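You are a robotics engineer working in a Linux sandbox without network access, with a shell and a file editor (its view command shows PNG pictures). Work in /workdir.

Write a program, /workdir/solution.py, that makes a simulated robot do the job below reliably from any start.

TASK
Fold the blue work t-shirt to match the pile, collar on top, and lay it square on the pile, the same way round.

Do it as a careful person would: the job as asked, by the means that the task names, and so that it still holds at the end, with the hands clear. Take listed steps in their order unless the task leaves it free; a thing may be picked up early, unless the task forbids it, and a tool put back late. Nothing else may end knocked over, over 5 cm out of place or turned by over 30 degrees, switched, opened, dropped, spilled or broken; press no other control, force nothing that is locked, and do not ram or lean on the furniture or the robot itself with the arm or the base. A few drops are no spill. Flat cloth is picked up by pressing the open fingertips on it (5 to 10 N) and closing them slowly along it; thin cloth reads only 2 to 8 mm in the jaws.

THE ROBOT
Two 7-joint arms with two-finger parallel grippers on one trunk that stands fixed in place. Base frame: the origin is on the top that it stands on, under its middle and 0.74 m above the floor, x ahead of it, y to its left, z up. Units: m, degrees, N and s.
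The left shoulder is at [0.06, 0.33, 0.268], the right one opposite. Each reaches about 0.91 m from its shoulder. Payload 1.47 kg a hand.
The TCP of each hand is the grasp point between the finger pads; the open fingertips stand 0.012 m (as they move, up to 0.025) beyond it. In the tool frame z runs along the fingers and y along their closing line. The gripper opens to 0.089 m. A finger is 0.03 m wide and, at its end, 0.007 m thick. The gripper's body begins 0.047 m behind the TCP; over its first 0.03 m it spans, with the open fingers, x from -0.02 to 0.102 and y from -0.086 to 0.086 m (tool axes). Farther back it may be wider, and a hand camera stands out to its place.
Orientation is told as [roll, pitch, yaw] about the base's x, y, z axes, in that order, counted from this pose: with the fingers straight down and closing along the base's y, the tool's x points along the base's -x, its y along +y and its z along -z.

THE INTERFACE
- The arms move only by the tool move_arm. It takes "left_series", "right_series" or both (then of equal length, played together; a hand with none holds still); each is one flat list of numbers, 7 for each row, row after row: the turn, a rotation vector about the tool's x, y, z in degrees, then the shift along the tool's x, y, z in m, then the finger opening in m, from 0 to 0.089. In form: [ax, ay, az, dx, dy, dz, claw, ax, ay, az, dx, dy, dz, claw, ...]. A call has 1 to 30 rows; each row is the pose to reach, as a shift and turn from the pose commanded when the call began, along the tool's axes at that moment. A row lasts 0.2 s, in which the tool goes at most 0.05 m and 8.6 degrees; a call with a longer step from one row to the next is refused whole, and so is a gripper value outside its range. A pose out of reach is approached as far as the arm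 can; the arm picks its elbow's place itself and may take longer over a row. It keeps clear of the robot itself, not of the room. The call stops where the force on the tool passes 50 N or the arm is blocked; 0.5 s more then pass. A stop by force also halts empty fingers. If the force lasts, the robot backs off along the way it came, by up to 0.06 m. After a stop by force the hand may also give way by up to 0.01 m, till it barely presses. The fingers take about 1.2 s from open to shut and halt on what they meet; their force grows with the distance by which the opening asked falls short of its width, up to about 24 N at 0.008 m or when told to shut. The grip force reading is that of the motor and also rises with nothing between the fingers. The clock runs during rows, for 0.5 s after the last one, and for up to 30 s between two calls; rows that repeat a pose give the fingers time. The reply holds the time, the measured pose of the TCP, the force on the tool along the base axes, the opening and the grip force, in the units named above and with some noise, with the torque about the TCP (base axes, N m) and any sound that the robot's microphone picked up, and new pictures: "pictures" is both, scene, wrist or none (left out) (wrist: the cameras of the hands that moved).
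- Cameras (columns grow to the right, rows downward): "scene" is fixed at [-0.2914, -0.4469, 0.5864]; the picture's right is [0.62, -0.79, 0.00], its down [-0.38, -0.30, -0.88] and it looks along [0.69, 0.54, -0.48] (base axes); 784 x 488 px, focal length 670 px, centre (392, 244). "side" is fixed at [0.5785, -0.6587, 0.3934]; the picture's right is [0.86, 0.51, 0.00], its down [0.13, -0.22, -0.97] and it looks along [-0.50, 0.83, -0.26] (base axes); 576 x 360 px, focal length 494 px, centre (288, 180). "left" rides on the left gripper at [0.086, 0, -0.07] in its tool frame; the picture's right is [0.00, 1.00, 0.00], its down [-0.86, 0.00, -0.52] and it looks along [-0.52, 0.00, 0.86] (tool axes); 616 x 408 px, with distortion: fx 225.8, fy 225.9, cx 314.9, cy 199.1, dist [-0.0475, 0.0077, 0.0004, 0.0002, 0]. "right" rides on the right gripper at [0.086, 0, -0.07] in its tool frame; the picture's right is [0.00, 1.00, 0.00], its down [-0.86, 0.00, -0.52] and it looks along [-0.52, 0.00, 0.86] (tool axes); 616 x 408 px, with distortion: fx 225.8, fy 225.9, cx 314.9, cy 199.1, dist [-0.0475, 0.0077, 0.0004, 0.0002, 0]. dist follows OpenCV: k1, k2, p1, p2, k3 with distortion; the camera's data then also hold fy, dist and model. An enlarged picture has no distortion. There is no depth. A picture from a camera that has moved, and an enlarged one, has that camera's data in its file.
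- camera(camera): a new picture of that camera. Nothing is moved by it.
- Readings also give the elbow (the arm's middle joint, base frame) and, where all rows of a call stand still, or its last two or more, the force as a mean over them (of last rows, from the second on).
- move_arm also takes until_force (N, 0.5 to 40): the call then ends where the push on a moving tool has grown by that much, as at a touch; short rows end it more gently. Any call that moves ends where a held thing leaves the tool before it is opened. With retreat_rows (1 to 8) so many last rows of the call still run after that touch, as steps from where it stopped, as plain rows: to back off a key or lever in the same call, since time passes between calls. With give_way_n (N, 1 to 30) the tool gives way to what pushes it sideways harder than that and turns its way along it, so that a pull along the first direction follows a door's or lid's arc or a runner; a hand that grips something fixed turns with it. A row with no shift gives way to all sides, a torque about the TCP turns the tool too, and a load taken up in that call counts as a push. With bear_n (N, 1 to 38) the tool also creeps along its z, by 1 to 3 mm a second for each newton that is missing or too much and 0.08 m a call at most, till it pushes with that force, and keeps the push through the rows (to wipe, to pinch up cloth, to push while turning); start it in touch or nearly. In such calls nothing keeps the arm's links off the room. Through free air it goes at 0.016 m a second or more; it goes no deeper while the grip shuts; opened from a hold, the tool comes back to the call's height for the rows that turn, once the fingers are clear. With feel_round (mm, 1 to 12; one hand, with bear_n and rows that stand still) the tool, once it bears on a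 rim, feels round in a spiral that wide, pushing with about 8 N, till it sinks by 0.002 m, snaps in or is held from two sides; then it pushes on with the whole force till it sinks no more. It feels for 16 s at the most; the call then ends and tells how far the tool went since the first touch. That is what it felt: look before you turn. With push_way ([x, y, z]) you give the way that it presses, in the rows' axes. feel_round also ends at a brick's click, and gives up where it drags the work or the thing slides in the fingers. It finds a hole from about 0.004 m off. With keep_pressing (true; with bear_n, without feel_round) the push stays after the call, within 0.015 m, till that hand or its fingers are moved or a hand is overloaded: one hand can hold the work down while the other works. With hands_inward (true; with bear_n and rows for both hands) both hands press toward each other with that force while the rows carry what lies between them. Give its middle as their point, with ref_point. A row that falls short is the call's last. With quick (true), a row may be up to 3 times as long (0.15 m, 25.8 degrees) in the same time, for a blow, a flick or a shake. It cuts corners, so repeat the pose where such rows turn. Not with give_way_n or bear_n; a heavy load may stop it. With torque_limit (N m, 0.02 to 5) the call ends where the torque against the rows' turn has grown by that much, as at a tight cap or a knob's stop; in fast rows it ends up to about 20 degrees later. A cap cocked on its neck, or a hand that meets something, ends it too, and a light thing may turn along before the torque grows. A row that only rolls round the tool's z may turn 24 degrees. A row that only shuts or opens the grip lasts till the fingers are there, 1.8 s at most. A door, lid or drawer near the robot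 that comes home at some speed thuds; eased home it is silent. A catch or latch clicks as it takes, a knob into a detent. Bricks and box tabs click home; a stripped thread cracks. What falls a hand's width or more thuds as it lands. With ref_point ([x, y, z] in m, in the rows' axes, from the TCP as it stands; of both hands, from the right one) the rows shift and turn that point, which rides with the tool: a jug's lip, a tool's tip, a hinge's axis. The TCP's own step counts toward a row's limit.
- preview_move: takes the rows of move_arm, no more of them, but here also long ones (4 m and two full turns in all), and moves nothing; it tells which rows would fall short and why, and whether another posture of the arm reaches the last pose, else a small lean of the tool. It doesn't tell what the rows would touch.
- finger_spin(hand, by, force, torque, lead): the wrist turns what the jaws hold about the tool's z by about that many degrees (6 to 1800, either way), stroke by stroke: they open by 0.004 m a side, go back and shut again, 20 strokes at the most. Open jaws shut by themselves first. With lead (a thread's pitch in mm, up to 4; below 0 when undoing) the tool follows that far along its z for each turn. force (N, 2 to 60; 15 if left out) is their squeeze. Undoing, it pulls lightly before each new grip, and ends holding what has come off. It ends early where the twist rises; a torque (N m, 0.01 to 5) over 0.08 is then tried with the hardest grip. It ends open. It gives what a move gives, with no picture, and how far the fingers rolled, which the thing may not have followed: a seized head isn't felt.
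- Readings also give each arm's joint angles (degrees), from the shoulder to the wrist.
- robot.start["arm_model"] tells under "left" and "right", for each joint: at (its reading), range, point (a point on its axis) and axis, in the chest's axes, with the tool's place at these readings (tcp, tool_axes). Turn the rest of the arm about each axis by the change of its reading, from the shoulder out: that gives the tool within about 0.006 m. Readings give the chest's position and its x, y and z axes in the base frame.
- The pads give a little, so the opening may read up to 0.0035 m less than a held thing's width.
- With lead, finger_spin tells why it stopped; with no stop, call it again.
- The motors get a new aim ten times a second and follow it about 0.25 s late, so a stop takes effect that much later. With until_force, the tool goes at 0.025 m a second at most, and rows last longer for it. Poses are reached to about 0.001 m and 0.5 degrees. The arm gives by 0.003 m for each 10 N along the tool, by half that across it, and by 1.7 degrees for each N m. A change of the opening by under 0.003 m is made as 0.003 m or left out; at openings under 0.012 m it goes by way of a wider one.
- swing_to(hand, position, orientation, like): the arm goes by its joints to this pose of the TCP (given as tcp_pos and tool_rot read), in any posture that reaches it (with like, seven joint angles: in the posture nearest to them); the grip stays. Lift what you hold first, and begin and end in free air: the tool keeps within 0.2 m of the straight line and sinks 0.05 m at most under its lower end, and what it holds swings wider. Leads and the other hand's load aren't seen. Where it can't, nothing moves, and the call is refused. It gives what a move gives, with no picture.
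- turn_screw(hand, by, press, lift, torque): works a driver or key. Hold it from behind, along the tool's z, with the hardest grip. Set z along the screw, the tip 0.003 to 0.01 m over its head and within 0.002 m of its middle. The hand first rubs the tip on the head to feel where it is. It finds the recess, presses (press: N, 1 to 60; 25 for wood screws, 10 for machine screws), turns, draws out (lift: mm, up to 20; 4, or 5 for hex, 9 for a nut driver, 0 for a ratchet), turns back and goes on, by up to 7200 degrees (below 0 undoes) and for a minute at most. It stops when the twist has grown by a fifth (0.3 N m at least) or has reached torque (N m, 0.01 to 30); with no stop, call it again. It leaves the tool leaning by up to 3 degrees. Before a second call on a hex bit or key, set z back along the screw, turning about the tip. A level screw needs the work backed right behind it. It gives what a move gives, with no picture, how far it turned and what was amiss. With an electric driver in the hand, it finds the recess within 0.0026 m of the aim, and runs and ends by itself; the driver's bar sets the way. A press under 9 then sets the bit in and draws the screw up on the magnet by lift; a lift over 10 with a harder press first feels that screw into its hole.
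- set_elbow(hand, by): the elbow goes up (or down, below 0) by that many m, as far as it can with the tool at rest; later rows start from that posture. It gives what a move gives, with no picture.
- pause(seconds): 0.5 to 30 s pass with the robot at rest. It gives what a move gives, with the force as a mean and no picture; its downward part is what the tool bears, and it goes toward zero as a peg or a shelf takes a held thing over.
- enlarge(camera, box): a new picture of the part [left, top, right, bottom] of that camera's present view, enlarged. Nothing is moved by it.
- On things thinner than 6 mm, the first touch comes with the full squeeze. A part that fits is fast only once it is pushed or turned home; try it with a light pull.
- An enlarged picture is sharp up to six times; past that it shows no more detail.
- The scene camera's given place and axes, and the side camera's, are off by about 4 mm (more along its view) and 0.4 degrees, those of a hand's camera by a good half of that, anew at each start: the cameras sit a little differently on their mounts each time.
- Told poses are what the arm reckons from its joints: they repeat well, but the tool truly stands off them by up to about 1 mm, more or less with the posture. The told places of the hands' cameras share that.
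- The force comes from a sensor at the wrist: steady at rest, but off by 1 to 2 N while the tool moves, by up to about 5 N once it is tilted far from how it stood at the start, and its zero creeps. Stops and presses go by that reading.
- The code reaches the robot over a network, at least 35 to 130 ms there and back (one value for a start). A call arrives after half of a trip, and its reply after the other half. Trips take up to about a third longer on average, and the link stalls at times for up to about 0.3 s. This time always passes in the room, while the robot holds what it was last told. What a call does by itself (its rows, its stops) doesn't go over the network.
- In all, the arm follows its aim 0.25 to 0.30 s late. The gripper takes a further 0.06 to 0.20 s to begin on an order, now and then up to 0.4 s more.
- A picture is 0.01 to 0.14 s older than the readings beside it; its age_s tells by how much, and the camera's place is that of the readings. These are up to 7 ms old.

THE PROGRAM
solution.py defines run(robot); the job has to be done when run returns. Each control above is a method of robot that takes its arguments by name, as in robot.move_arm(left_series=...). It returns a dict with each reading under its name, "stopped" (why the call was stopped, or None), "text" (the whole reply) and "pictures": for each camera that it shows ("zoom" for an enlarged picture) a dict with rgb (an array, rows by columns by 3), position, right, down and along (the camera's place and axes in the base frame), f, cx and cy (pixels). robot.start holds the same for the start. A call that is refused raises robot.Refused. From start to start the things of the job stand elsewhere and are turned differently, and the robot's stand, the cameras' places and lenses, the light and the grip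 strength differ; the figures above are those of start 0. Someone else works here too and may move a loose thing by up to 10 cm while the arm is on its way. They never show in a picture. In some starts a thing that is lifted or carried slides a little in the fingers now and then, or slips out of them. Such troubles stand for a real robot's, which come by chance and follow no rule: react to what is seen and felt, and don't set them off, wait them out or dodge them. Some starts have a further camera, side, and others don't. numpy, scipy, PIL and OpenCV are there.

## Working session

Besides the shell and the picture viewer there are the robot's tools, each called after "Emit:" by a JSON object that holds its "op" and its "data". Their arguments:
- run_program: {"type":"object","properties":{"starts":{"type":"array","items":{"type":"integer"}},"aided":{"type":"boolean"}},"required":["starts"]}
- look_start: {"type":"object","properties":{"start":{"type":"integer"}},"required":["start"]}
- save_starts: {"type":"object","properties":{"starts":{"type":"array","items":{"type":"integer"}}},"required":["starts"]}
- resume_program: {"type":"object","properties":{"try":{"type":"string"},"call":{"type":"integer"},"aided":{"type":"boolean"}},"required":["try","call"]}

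Start 0 reads:
time: 0.0
left_tcp_pos: [0.3805, 0.0935, 0.315]
left_tool_rot: [0.0, 0.0, 0.0]
left_ft_force: [0.0, 0.0, 0.0]
left_wrist_torque: [0.0, 0.0, 0.0]
left_gripper_width: 0.0888
left_grip_force: 0.0
left_joint angles: [48.7, -16.1, -10.6, 118.9, -3.0, 76.9, -140.9]
left_elbow: [0.0471, 0.36, 0.5639]
right_tcp_pos: [0.4157, -0.2039, 0.3215]
right_tool_rot: [0.0, -0.1, 0.0]
right_ft_force: [0.0, 0.0, 0.0]
right_wrist_torque: [0.0, 0.0, 0.0]
right_gripper_width: 0.0888
right_grip_force: 0.1
right_joint angles: [80.2, -32.3, -46.5, 120.4, -23.0, 83.6, -138.8]
right_elbow: [0.0762, -0.4601, 0.5351]
chest position: [0.0001, 0.0, 0.2682]
chest axes: [[1.0, -0.0002, 0.0], [0.0002, 1.0, 0.0], [0.0, 0.0, 1.0]]
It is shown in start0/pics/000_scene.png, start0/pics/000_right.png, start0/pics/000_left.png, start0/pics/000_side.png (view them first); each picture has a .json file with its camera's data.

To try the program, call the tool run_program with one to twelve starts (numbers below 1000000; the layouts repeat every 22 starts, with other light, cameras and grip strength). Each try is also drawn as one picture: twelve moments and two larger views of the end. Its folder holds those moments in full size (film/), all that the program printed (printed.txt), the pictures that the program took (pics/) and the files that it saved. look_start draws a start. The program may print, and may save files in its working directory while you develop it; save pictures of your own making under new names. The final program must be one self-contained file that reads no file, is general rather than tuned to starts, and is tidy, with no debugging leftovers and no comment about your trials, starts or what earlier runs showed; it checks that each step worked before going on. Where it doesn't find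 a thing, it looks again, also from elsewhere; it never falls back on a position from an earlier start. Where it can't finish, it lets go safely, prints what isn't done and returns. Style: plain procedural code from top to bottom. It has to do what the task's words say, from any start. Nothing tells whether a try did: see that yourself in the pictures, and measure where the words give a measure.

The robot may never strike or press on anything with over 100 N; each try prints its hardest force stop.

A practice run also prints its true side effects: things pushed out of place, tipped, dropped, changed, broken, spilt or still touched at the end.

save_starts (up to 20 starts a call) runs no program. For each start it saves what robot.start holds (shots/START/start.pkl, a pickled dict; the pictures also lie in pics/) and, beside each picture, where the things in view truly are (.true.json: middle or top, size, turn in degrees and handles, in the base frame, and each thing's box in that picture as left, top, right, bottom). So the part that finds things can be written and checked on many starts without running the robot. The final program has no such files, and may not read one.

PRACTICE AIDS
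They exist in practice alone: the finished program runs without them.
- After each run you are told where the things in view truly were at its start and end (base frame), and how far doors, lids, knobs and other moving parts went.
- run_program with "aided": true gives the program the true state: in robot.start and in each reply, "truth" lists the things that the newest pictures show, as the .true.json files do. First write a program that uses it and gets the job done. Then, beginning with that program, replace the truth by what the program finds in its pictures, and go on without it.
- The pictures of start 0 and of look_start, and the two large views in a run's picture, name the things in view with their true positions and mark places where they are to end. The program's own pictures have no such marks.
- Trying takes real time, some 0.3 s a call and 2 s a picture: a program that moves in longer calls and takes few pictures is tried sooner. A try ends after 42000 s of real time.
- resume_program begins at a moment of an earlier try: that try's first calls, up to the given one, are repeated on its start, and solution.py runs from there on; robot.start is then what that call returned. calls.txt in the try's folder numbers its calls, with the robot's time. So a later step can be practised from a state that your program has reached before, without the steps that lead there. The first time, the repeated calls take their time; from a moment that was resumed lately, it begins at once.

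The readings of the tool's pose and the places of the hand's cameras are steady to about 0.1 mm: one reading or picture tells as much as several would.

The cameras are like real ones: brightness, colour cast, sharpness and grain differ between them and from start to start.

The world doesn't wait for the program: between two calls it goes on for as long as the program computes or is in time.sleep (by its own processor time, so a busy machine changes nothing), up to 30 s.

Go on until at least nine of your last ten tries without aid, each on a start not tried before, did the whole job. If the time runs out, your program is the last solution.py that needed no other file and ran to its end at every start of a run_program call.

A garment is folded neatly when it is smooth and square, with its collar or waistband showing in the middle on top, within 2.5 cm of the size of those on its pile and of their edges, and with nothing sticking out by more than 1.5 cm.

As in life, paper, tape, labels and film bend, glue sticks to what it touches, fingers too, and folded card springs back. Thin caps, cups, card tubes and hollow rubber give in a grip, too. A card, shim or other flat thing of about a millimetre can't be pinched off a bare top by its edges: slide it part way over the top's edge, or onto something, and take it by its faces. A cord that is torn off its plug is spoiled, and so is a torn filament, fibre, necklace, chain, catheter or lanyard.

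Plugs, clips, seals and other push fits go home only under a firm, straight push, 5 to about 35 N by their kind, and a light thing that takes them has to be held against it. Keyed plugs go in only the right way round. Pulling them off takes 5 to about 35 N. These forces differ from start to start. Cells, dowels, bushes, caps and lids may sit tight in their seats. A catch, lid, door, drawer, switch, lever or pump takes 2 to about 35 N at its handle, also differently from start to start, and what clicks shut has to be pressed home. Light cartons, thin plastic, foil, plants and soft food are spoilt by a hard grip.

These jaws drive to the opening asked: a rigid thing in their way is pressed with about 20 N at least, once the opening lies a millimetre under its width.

```bash
cd /workdir; ls -laR . | head -50; cat start0/pics/*.json; nproc; free -g; python3 -c "import cv2, scipy, numpy; print(cv2.__version__, scipy.__version__, numpy.__version__)"
```

```text
.:
total 16
drwxr-xr-x  4 agent agent 4096 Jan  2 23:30 .
drwxr-xr-x 22 root  root  4096 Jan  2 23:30 ..
drwxr-xr-x  2 agent agent 4096 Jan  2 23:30 pics
drwxr-xr-x  3 agent agent 4096 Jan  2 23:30 start0

./pics:
total 8
drwxr-xr-x 2 agent agent 4096 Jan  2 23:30 .
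drwxr-xr-x 4 agent agent 4096 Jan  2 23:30 ..

./start0:
total 12
drwxr-xr-x 3 agent agent 4096 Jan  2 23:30 .
drwxr-xr-x 4 agent agent 4096 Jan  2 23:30 ..
drwxr-xr-x 2 agent agent 4096 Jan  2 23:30 pics

./start0/pics:
total 1568
drwxr-xr-x 2 agent agent   4096 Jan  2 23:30 .
drwxr-xr-x 3 agent agent   4096 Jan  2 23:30 ..
-rw-r--r-- 1 agent agent    270 Jan  1  1970 000_left.json
-rw-r--r-- 1 agent agent 333249 Jan  1  1970 000_left.png
-rw-r--r-- 1 agent agent    273 Jan  1  1970 000_right.json
-rw-r--r-- 1 agent agent 358019 Jan  1  1970 000_right.png
-rw-r--r-- 1 agent agent    197 Jan  1  1970 000_scene.json
-rw-r--r-- 1 agent agent 565439 Jan  1  1970 000_scene.png
-rw-r--r-- 1 agent agent    198 Jan  1  1970 000_side.json
-rw-r--r-- 1 agent agent 311886 Jan  1  1970 000_side.png
{"position": [0.2946, 0.0929, 0.3836], "right": [-0.0003, 1.0, 0.001], "down": [0.8553, -0.0003, 0.518], "along": [0.518, 0.001, -0.8553], "f": 225.8, "cx": 314.9, "cy": 199.1, "fy": 225.9, "dist": [-0.0475, 0.0077, 0.0004, 0.0002, 0], "model": "radial", "age_s": 0.023}{"position": [0.3303, -0.2042, 0.392], "right": [0.0005, 1.0, 0.0005], "down": [0.8549, -0.0007, 0.5188], "along": [0.5188, 0.0002, -0.8549], "f": 225.8, "cx": 314.9, "cy": 199.1, "fy": 225.9, "dist": [-0.0475, 0.0077, 0.0004, 0.0002, 0], "model": "radial", "age_s": 0.024}{"position": [-0.2914, -0.4469, 0.5864], "right": [0.6195, -0.785, 0.0], "down": [-0.3798, -0.2997, -0.8752], "along": [0.687, 0.5421, -0.4838], "f": 670.4, "cx": 392.0, "cy": 244.0, "age_s": 0.03}{"position": [0.5785, -0.6587, 0.3934], "right": [0.8585, 0.5128, 0.0], "down": [0.1329, -0.2225, -0.9658], "along": [-0.4953, 0.8292, -0.2591], "f": 494.5, "cx": 288.0, "cy": 180.0, "age_s": 0.038}2
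               total        used        free      shared  buff/cache   available
Mem:               3           0           3           0           0           3
Swap:              0           0           0
4.12.0 1.16.1 2.3.5
```

View /workdir/start0/pics/000_scene.png

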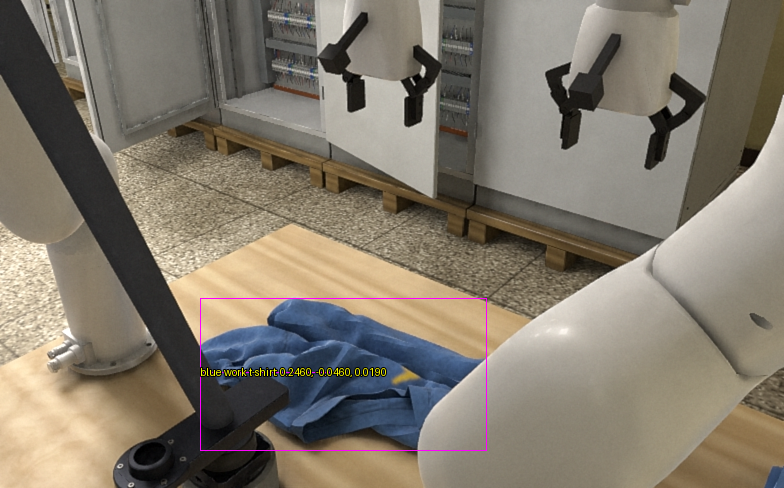

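View /workdir/start0/pics/000_right.png

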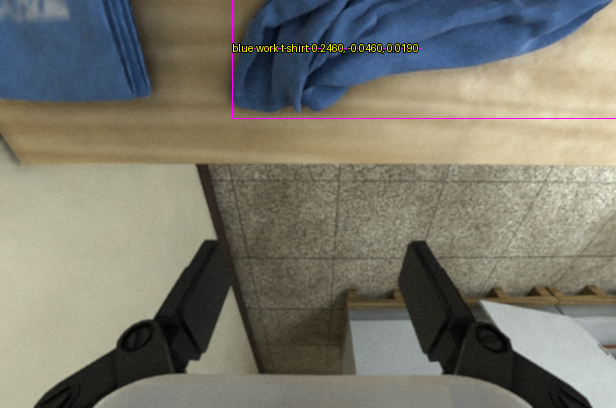

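View /workdir/start0/pics/000_left.png

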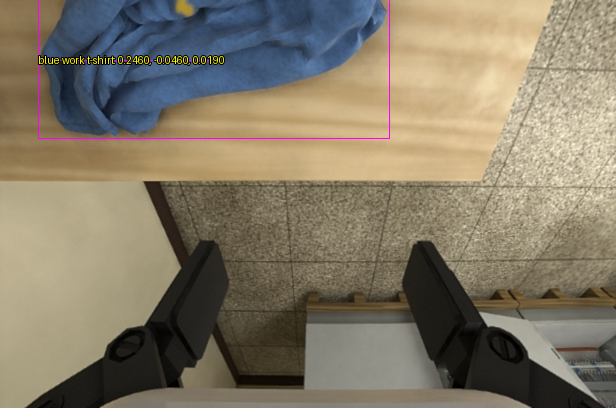

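View /workdir/start0/pics/000_side.png

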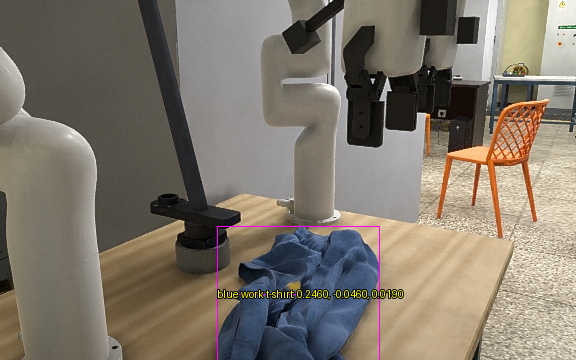

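Emit:
{"op": "save_starts", "data": {"starts": [0,1,2,3,4,5,6,7,8,9,10,11,12,13,14,15,16,17,18,19]}}

```text
shots/0: start.pkl, pics/000_scene.true.json, pics/000_right.true.json, pics/000_left.true.json, pics/000_side.true.json
shots/1: start.pkl, pics/000_scene.true.json, pics/000_right.true.json, pics/000_left.true.json, pics/000_side.true.json
shots/2: start.pkl, pics/000_scene.true.json, pics/000_right.true.json, pics/000_left.true.json, pics/000_side.true.json
shots/3: start.pkl, pics/000_scene.true.json, pics/000_right.true.json, pics/000_left.true.json, pics/000_side.true.json
shots/4: start.pkl, pics/000_scene.true.json, pics/000_right.true.json, pics/000_left.true.json, pics/000_side.true.json
shots/5: start.pkl, pics/000_scene.true.json, pics/000_right.true.json, pics/000_left.true.json, pics/000_side.true.json
shots/6: start.pkl, pics/000_scene.true.json, pics/000_right.true.json, pics/000_left.true.json, pics/000_side.true.json
shots/7: start.pkl, pics/000_scene.true.json, pics/000_right.true.json, pics/000_left.true.json, pics/000_side.true.json
shots/8: start.pkl, pics/000_scene.true.json, pics/000_right.true.json, pics/000_left.true.json, pics/000_side.true.json
shots/9: start.pkl, pics/000_scene.true.json, pics/000_right.true.json, pics/000_left.true.json, pics/000_side.true.json
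shots/10: start.pkl, pics/000_scene.true.json, pics/000_right.true.json, pics/000_left.true.json, pics/000_side.true.json
shots/11: start.pkl, pics/000_scene.true.json, pics/000_right.true.json, pics/000_left.true.json, pics/000_side.true.json
shots/12: start.pkl, pics/000_scene.true.json, pics/000_right.true.json, pics/000_left.true.json, pics/000_side.true.json
shots/13: start.pkl, pics/000_scene.true.json, pics/000_right.true.json, pics/000_left.true.json, pics/000_side.true.json
shots/14: start.pkl, pics/000_scene.true.json, pics/000_right.true.json, pics/000_left.true.json, pics/000_side.true.json
shots/15: start.pkl, pics/000_scene.true.json, pics/000_right.true.json, pics/000_left.true.json, pics/000_side.true.json
shots/16: start.pkl, pics/000_scene.true.json, pics/000_right.true.json, pics/000_left.true.json, pics/000_side.true.json
shots/17: start.pkl, pics/000_scene.true.json, pics/000_right.true.json, pics/000_left.true.json, pics/000_side.true.json
shots/18: start.pkl, pics/000_scene.true.json, pics/000_right.true.json, pics/000_left.true.json, pics/000_side.true.json
shots/19: start.pkl, pics/000_scene.true.json, pics/000_right.true.json, pics/000_left.true.json, pics/000_side.true.json
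```

Emit:
{"op": "look_start", "data": {"start": 1}}

```text
time: 0.0
left_tcp_pos: [0.4109, 0.2132, 0.3204]
left_tool_rot: [0.0, 0.0, 0.0]
left_ft_force: [0.0, 0.0, 0.0]
left_wrist_torque: [0.0, 0.0, 0.0]
left_gripper_width: 0.0888
left_grip_force: 0.0
left_joint angles: [70.8, -30.1, -40.8, 122.0, -19.3, 82.1, -143.1]
left_elbow: [0.0549, 0.4479, 0.541]
right_tcp_pos: [0.4317, -0.1661, 0.2891]
right_tool_rot: [0.0, 0.0, 0.1]
right_ft_force: [0.0, 0.0, 0.0]
right_wrist_torque: [0.0, 0.0, 0.0]
right_gripper_width: 0.0888
right_grip_force: 0.0
right_joint angles: [66.2, -18.0, -37.2, 121.2, -11.2, 73.7, -146.5]
right_elbow: [0.069, -0.3889, 0.56]
chest position: [-0.0001, -0.0, 0.268]
chest axes: [[1.0, 0.0004, 0.0], [-0.0004, 1.0, 0.0], [0.0, 0.0, 1.0]]
pictures: runs/002_start1/pics/000_scene.png, runs/002_start1/pics/000_right.png, runs/002_start1/pics/000_left.png, runs/002_start1/pics/000_side.png
```

Emit:
{"op": "save_starts", "data": {"starts": [20,21,22,23,24,25,26,27,28,29,30,31,32,33,34,35,36,37,38,39]}}

```text
shots/20: start.pkl, pics/000_scene.true.json, pics/000_right.true.json, pics/000_left.true.json, pics/000_side.true.json
shots/21: start.pkl, pics/000_scene.true.json, pics/000_right.true.json, pics/000_left.true.json, pics/000_side.true.json
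shots/22: start.pkl, pics/000_scene.true.json, pics/000_right.true.json, pics/000_left.true.json, pics/000_side.true.json
shots/23: start.pkl, pics/000_scene.true.json, pics/000_right.true.json, pics/000_left.true.json, pics/000_side.true.json
shots/24: start.pkl, pics/000_scene.true.json, pics/000_right.true.json, pics/000_left.true.json, pics/000_side.true.json
shots/25: start.pkl, pics/000_scene.true.json, pics/000_right.true.json, pics/000_left.true.json, pics/000_side.true.json
shots/26: start.pkl, pics/000_scene.true.json, pics/000_right.true.json, pics/000_left.true.json, pics/000_side.true.json
shots/27: start.pkl, pics/000_scene.true.json, pics/000_right.true.json, pics/000_left.true.json, pics/000_side.true.json
shots/28: start.pkl, pics/000_scene.true.json, pics/000_right.true.json, pics/000_left.true.json, pics/000_side.true.json
shots/29: start.pkl, pics/000_scene.true.json, pics/000_right.true.json, pics/000_left.true.json, pics/000_side.true.json
shots/30: start.pkl, pics/000_scene.true.json, pics/000_right.true.json, pics/000_left.true.json, pics/000_side.true.json
shots/31: start.pkl, pics/000_scene.true.json, pics/000_right.true.json, pics/000_left.true.json, pics/000_side.true.json
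shots/32: start.pkl, pics/000_scene.true.json, pics/000_right.true.json, pics/000_left.true.json, pics/000_side.true.json
shots/33: start.pkl, pics/000_scene.true.json, pics/000_right.true.json, pics/000_left.true.json, pics/000_side.true.json
shots/34: start.pkl, pics/000_scene.true.json, pics/000_right.true.json, pics/000_left.true.json, pics/000_side.true.json
shots/35: start.pkl, pics/000_scene.true.json, pics/000_right.true.json, pics/000_left.true.json, pics/000_side.true.json
shots/36: start.pkl, pics/000_scene.true.json, pics/000_right.true.json, pics/000_left.true.json, pics/000_side.true.json
shots/37: start.pkl, pics/000_scene.true.json, pics/000_right.true.json, pics/000_left.true.json, pics/000_side.true.json
shots/38: start.pkl, pics/000_scene.true.json, pics/000_right.true.json, pics/000_left.true.json, pics/000_side.true.json
shots/39: start.pkl, pics/000_scene.true.json, pics/000_right.true.json, pics/000_left.true.json, pics/000_side.true.json
```

```bash
cd /workdir; for i in 0 1 2; do for c in scene right left; do cat shots/$i/pics/000_$c.true.json; echo; done; done; python3 -c "
import pickle
d=pickle.load(open('shots/0/start.pkl','rb'))
for k,v in d.items():
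    if k=='pictures':
        for c,p in v.items(): print(c,{a:(b if a!='rgb' else b.shape) for a,b in p.items()})
    else: print(k,v)
"; pip list 2>/dev/null; which gcc g++ cc clang
```

```text
{"time_s": 0.0, "things": [{"name": "blue work t-shirt", "centre": [0.246, -0.046, 0.019], "corners": [[0.386, -0.333, 0.007], [0.176, 0.225, 0.002], [0.084, 0.225, 0.003], [0.299, -0.308, 0.007]], "top_z": 0.066, "own_corners": [[0.33, -0.265, 0.002], [0.164, 0.165, 0.001], [0.09, 0.211, 0.021], [0.361, -0.33, 0.013]], "lies_open": 0.3, "neck": [0.156, -0.067, 0.015], "box": [200, 298, 486, 450]}]}
{"time_s": 0.0, "things": [{"name": "blue work t-shirt", "centre": [0.246, -0.046, 0.019], "corners": [[0.386, -0.333, 0.007], [0.176, 0.225, 0.002], [0.084, 0.225, 0.003], [0.299, -0.308, 0.007]], "top_z": 0.066, "own_corners": [[0.33, -0.265, 0.002], [0.164, 0.165, 0.001], [0.09, 0.211, 0.021], [0.361, -0.33, 0.013]], "lies_open": 0.3, "neck": [0.156, -0.067, 0.015], "box": [232, -18, 629, 118]}]}
{"time_s": 0.0, "things": [{"name": "blue work t-shirt", "centre": [0.246, -0.046, 0.019], "corners": [[0.386, -0.333, 0.007], [0.176, 0.225, 0.002], [0.084, 0.225, 0.003], [0.299, -0.308, 0.007]], "top_z": 0.066, "own_corners": [[0.33, -0.265, 0.002], [0.164, 0.165, 0.001], [0.09, 0.211, 0.021], [0.361, -0.33, 0.013]], "lies_open": 0.3, "neck": [0.156, -0.067, 0.015], "box": [38, -18, 389, 138]}]}
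{"time_s": 0.0, "things": [{"name": "blue work t-shirt", "centre": [0.218, 0.029, 0.022], "corners": [[0.482, -0.152, 0.006], [0.016, 0.226, 0.002], [-0.067, 0.171, 0.002], [0.424, -0.181, 0.013]], "top_z": 0.094, "own_corners": [[0.403, -0.118, 0.002], [0.044, 0.171, 0.002], [-0.056, 0.157, 0.02], [0.461, -0.167, 0.009]], "lies_open": 0.28, "neck": [0.208, 0.021, 0.047], "box": [229, 253, 453, 488]}, {"name": "folded work t-shirt", "centre": [0.596, -0.427, 0.049], "size": [0.286, 0.372, 0.02], "yaw": 127.0, "tilt": 0, "foot_top_z": [0.039, 0.059]}, {"name": "folded work t-shirt", "centre": [0.58, -0.424, 0.029], "size": [0.286, 0.372, 0.02], "yaw": 129.0, "tilt": 0, "foot_top_z": [0.016, 0.041]}, {"name": "folded work t-shirt", "centre": [0.58, -0.432, 0.009], "size": [0.286, 0.372, 0.02], "yaw": 126.0, "tilt": 0, "foot_top_z": [-0.004, 0.022]}]}
{"time_s": 0.0, "things": [{"name": "blue work t-shirt", "centre": [0.218, 0.029, 0.022], "corners": [[0.482, -0.152, 0.006], [0.016, 0.226, 0.002], [-0.067, 0.171, 0.002], [0.424, -0.181, 0.013]], "top_z": 0.094, "own_corners": [[0.403, -0.118, 0.002], [0.044, 0.171, 0.002], [-0.056, 0.157, 0.02], [0.461, -0.167, 0.009]], "lies_open": 0.28, "neck": [0.208, 0.021, 0.047], "box": [304, -19, 558, 161]}, {"name": "folded work t-shirt", "centre": [0.596, -0.427, 0.049], "size": [0.286, 0.372, 0.02], "yaw": 127.0, "tilt": 0, "foot_top_z": [0.039, 0.059], "box": [55, 111, 289, 292]}, {"name": "folded work t-shirt", "centre": [0.58, -0.424, 0.029], "size": [0.286, 0.372, 0.02], "yaw": 129.0, "tilt": 0, "foot_top_z": [0.016, 0.041], "box": [104, 106, 293, 249]}, {"name": "folded work t-shirt", "centre": [0.58, -0.432, 0.009], "size": [0.286, 0.372, 0.02], "yaw": 126.0, "tilt": 0, "foot_top_z": [-0.004, 0.022], "box": [73, 104, 273, 221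]}]}
{"time_s": 0.0, "things": [{"name": "blue work t-shirt", "centre": [0.218, 0.029, 0.022], "corners": [[0.482, -0.152, 0.006], [0.016, 0.226, 0.002], [-0.067, 0.171, 0.002], [0.424, -0.181, 0.013]], "top_z": 0.094, "own_corners": [[0.403, -0.118, 0.002], [0.044, 0.171, 0.002], [-0.056, 0.157, 0.02], [0.461, -0.167, 0.009]], "lies_open": 0.28, "neck": [0.208, 0.021, 0.047], "box": [54, -18, 258, 167]}, {"name": "folded work t-shirt", "centre": [0.596, -0.427, 0.049], "size": [0.286, 0.372, 0.02], "yaw": 127.0, "tilt": 0, "foot_top_z": [0.039, 0.059], "box": [-2, 168, 114, 297]}, {"name": "folded work t-shirt", "centre": [0.58, -0.424, 0.029], "size": [0.286, 0.372, 0.02], "yaw": 129.0, "tilt": 0, "foot_top_z": [0.016, 0.041], "box": [-2, 153, 122, 278]}, {"name": "folded work t-shirt", "centre": [0.58, -0.432, 0.009], "size": [0.286, 0.372, 0.02], "yaw": 126.0, "tilt": 0, "foot_top_z": [-0.004, 0.022], "box": [-2, 142, 125, 246]}]}
{"time_s": 0.0, "things": [{"name": "blue work t-shirt", "centre": [0.234, -0.007, 0.019], "corners": [[0.177, 0.303, 0.007], [0.17, -0.233, 0.009], [0.324, -0.314, 0.007], [0.255, 0.243, 0.019]], "top_z": 0.067, "own_corners": [[0.213, 0.228, 0.002], [0.253, -0.237, 0.002], [0.309, -0.301, 0.017], [0.197, 0.288, 0.016]], "lies_open": 0.3, "neck": [0.345, -0.014, 0.011], "box": [268, 226, 513, 488]}, {"name": "folded work t-shirt", "centre": [0.225, 0.575, 0.049], "size": [0.286, 0.372, 0.02], "yaw": -95.0, "tilt": 0, "foot_top_z": [0.039, 0.059]}, {"name": "folded work t-shirt", "centre": [0.234, 0.564, 0.029], "size": [0.286, 0.372, 0.02], "yaw": -94.0, "tilt": 0, "foot_top_z": [0.016, 0.041]}]}
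{"time_s": 0.0, "things": [{"name": "blue work t-shirt", "centre": [0.234, -0.007, 0.019], "corners": [[0.177, 0.303, 0.007], [0.17, -0.233, 0.009], [0.324, -0.314, 0.007], [0.255, 0.243, 0.019]], "top_z": 0.067, "own_corners": [[0.213, 0.228, 0.002], [0.253, -0.237, 0.002], [0.309, -0.301, 0.017], [0.197, 0.288, 0.016]], "lies_open": 0.3, "neck": [0.345, -0.014, 0.011], "box": [171, -16, 595, 128]}, {"name": "folded work t-shirt", "centre": [0.225, 0.575, 0.049], "size": [0.286, 0.372, 0.02], "yaw": -95.0, "tilt": 0, "foot_top_z": [0.039, 0.059]}, {"name": "folded work t-shirt", "centre": [0.234, 0.564, 0.029], "size": [0.286, 0.372, 0.02], "yaw": -94.0, "tilt": 0, "foot_top_z": [0.016, 0.041], "box": [616, 82, 632, 137]}]}
{"time_s": 0.0, "things": [{"name": "blue work t-shirt", "centre": [0.234, -0.007, 0.019], "corners": [[0.177, 0.303, 0.007], [0.17, -0.233, 0.009], [0.324, -0.314, 0.007], [0.255, 0.243, 0.019]], "top_z": 0.067, "own_corners": [[0.213, 0.228, 0.002], [0.253, -0.237, 0.002], [0.309, -0.301, 0.017], [0.197, 0.288, 0.016]], "lies_open": 0.3, "neck": [0.345, -0.014, 0.011], "box": [-2, -19, 333, 138]}, {"name": "folded work t-shirt", "centre": [0.225, 0.575, 0.049], "size": [0.286, 0.372, 0.02], "yaw": -95.0, "tilt": 0, "foot_top_z": [0.039, 0.059], "box": [413, -17, 632, 157]}, {"name": "folded work t-shirt", "centre": [0.234, 0.564, 0.029], "size": [0.286, 0.372, 0.02], "yaw": -94.0, "tilt": 0, "foot_top_z": [0.016, 0.041], "box": [405, -18, 520, 150]}]}
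stopped None
text time: 0.0
left_tcp_pos: [0.3805, 0.0935, 0.315]
left_tool_rot: [0.0, 0.0, 0.0]
left_ft_force: [0.0, 0.0, 0.0]
left_wrist_torque: [0.0, 0.0, 0.0]
left_gripper_width: 0.0888
left_grip_force: 0.0
left_joint angles: [48.7, -16.1, -10.6, 118.9, -3.0, 76.9, -140.9]
left_elbow: [0.0471, 0.36, 0.5639]
right_tcp_pos: [0.4157, -0.2039, 0.3215]
right_tool_rot: [0.0, -0.1, 0.0]
right_ft_force: [0.0, 0.0, 0.0]
right_wrist_torque: [0.0, 0.0, 0.0]
right_gripper_width: 0.0888
right_grip_force: 0.1
right_joint angles: [80.2, -32.3, -46.5, 120.4, -23.0, 83.6, -138.8]
right_elbow: [0.0762, -0.4601, 0.5351]
chest position: [0.0001, 0.0, 0.2682]
chest axes: [[1.0, -0.0002, 0.0], [0.0002, 1.0, 0.0], [0.0, 0.0, 1.0]]
time 0.0
left_tcp_pos [0.3805, 0.0935, 0.315]
left_tool_rot [0.0, 0.0, 0.0]
left_ft_force [0.0, 0.0, 0.0]
left_wrist_torque [0.0, 0.0, 0.0]
left_gripper_width 0.0888
left_grip_force 0.0
left_joint angles [48.7, -16.1, -10.6, 118.9, -3.0, 76.9, -140.9]
left_elbow [0.0471, 0.36, 0.5639]
right_tcp_pos [0.4157, -0.2039, 0.3215]
right_tool_rot [0.0, -0.1, 0.0]
right_ft_force [0.0, 0.0, 0.0]
right_wrist_torque [0.0, 0.0, 0.0]
right_gripper_width 0.0888
right_grip_force 0.1
right_joint angles [80.2, -32.3, -46.5, 120.4, -23.0, 83.6, -138.8]
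right_elbow [0.0762, -0.4601, 0.5351]
chest position [0.0001, 0.0, 0.2682]
chest axes [[1.0, -0.0002, 0.0], [0.0002, 1.0, 0.0], [0.0, 0.0, 1.0]]
scene {'position': array([-0.2914, -0.4469,  0.5864]), 'right': array([ 0.6195, -0.785 ,  0.    ]), 'down': array([-0.3798, -0.2997, -0.8752]), 'along': array([ 0.687 ,  0.5421, -0.4838]), 'f': 670.4, 'cx': 392.0, 'cy': 244.0, 'age_s': 0.03, 'rgb': (488, 784, 3)}
right {'position': array([ 0.3303, -0.2042,  0.392 ]), 'right': array([5.e-04, 1.e+00, 5.e-04]), 'down': array([ 8.549e-01, -7.000e-04,  5.188e-01]), 'along': array([ 5.188e-01,  2.000e-04, -8.549e-01]), 'f': 225.8, 'cx': 314.9, 'cy': 199.1, 'fy': 225.9, 'dist': array([-0.0475,  0.0077,  0.0004,  0.0002,  0.    ]), 'model': 'radial', 'age_s': 0.024, 'rgb': (408, 616, 3)}
left {'position': array([0.2946, 0.0929, 0.3836]), 'right': array([-3.e-04,  1.e+00,  1.e-03]), 'down': array([ 8.553e-01, -3.000e-04,  5.180e-01]), 'along': array([ 0.518 ,  0.001 , -0.8553]), 'f': 225.8, 'cx': 314.9, 'cy': 199.1, 'fy': 225.9, 'dist': array([-0.0475,  0.0077,  0.0004,  0.0002,  0.    ]), 'model': 'radial', 'age_s': 0.023, 'rgb': (408, 616, 3)}
side {'position': array([ 0.5785, -0.6587,  0.3934]), 'right': array([0.8585, 0.5128, 0.    ]), 'down': array([ 0.1329, -0.2225, -0.9658]), 'along': array([-0.4953,  0.8292, -0.2591]), 'f': 494.5, 'cx': 288.0, 'cy': 180.0, 'age_s': 0.038, 'rgb': (360, 576, 3)}
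arm_model {'left': {'at': [48.68, -16.08, -10.61, 118.89, -3.04, 76.93, -140.86], 'range': [[-175.0, 175.0], [-116.0, 118.0], [-175.0, 175.0], [-3.0, 181.0], [-175.0, 175.0], [-95.0, 178.0], [-175.0, 175.0]], 'point': [[0.06, 0.33, 0.0], [0.06, 0.33, 0.0], [0.0064, 0.3909, 0.2816], [0.0464, 0.3601, 0.2959], [0.3213, 0.1415, 0.2939], [0.3213, 0.1415, 0.2939], [0.3803, 0.0936, 0.1969]], 'axis': [[0.0, 0.0, -1.0], [0.751, 0.6603, 0.0], [0.1828, -0.208, -0.9609], [0.6213, 0.7819, -0.051], [-0.7554, 0.615, 0.2259], [0.6315, 0.7754, 0.0006], [-0.0006, -0.0003, 1.0]], 'slides': [False, False, False, False, False, False, False], 'tcp': [0.3804, 0.0936, 0.0471], 'tool_axes': [[-1.0, 0.0003, -0.0006], [0.0003, 1.0, 0.0003], [0.0006, 0.0003, -1.0]]}, 'right': {'at': [80.17, -32.26, -46.48, 120.38, -22.96, 83.58, -138.8], 'range': [[-175.0, 175.0], [-116.0, 118.0], [-175.0, 175.0], [-3.0, 181.0], [-175.0, 175.0], [-95.0, 178.0], [-175.0, 175.0]], 'point': [[0.06, -0.33, 0.0], [0.06, -0.33, 0.0], [0.0333, -0.4841, 0.2478], [0.076, -0.4605, 0.2671], [0.3581, -0.2539, 0.3001], [0.3581, -0.2539, 0.3001], [0.4154, -0.2039, 0.2032]], 'axis': [[0.0, 0.0, 1.0], [-0.9853, 0.1707, 0.0], [-0.0911, -0.5259, 0.8457], [-0.5739, 0.7217, 0.387], [0.7482, 0.6542, -0.1107], [-0.6583, 0.7527, -0.0008], [0.0014, 0.0002, -1.0]], 'slides': [False, False, False, False, False, False, False], 'tcp': [0.4156, -0.2038, 0.0534], 'tool_axes': [[-1.0, 0.0005, -0.0014], [0.0005, 1.0, 0.0002], [0.0014, 0.0002, -1.0]]}}which: no gcc in (/usr/local/sbin:/usr/local/bin:/usr/sbin:/usr/bin:/sbin:/bin)
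which: no g++ in (/usr/local/sbin:/usr/local/bin:/usr/sbin:/usr/bin:/sbin:/bin)
which: no cc in (/usr/local/sbin:/usr/local/bin:/usr/sbin:/usr/bin:/sbin:/bin)
which: no clang in (/usr/local/sbin:/usr/local/bin:/usr/sbin:/usr/bin:/sbin:/bin)
```

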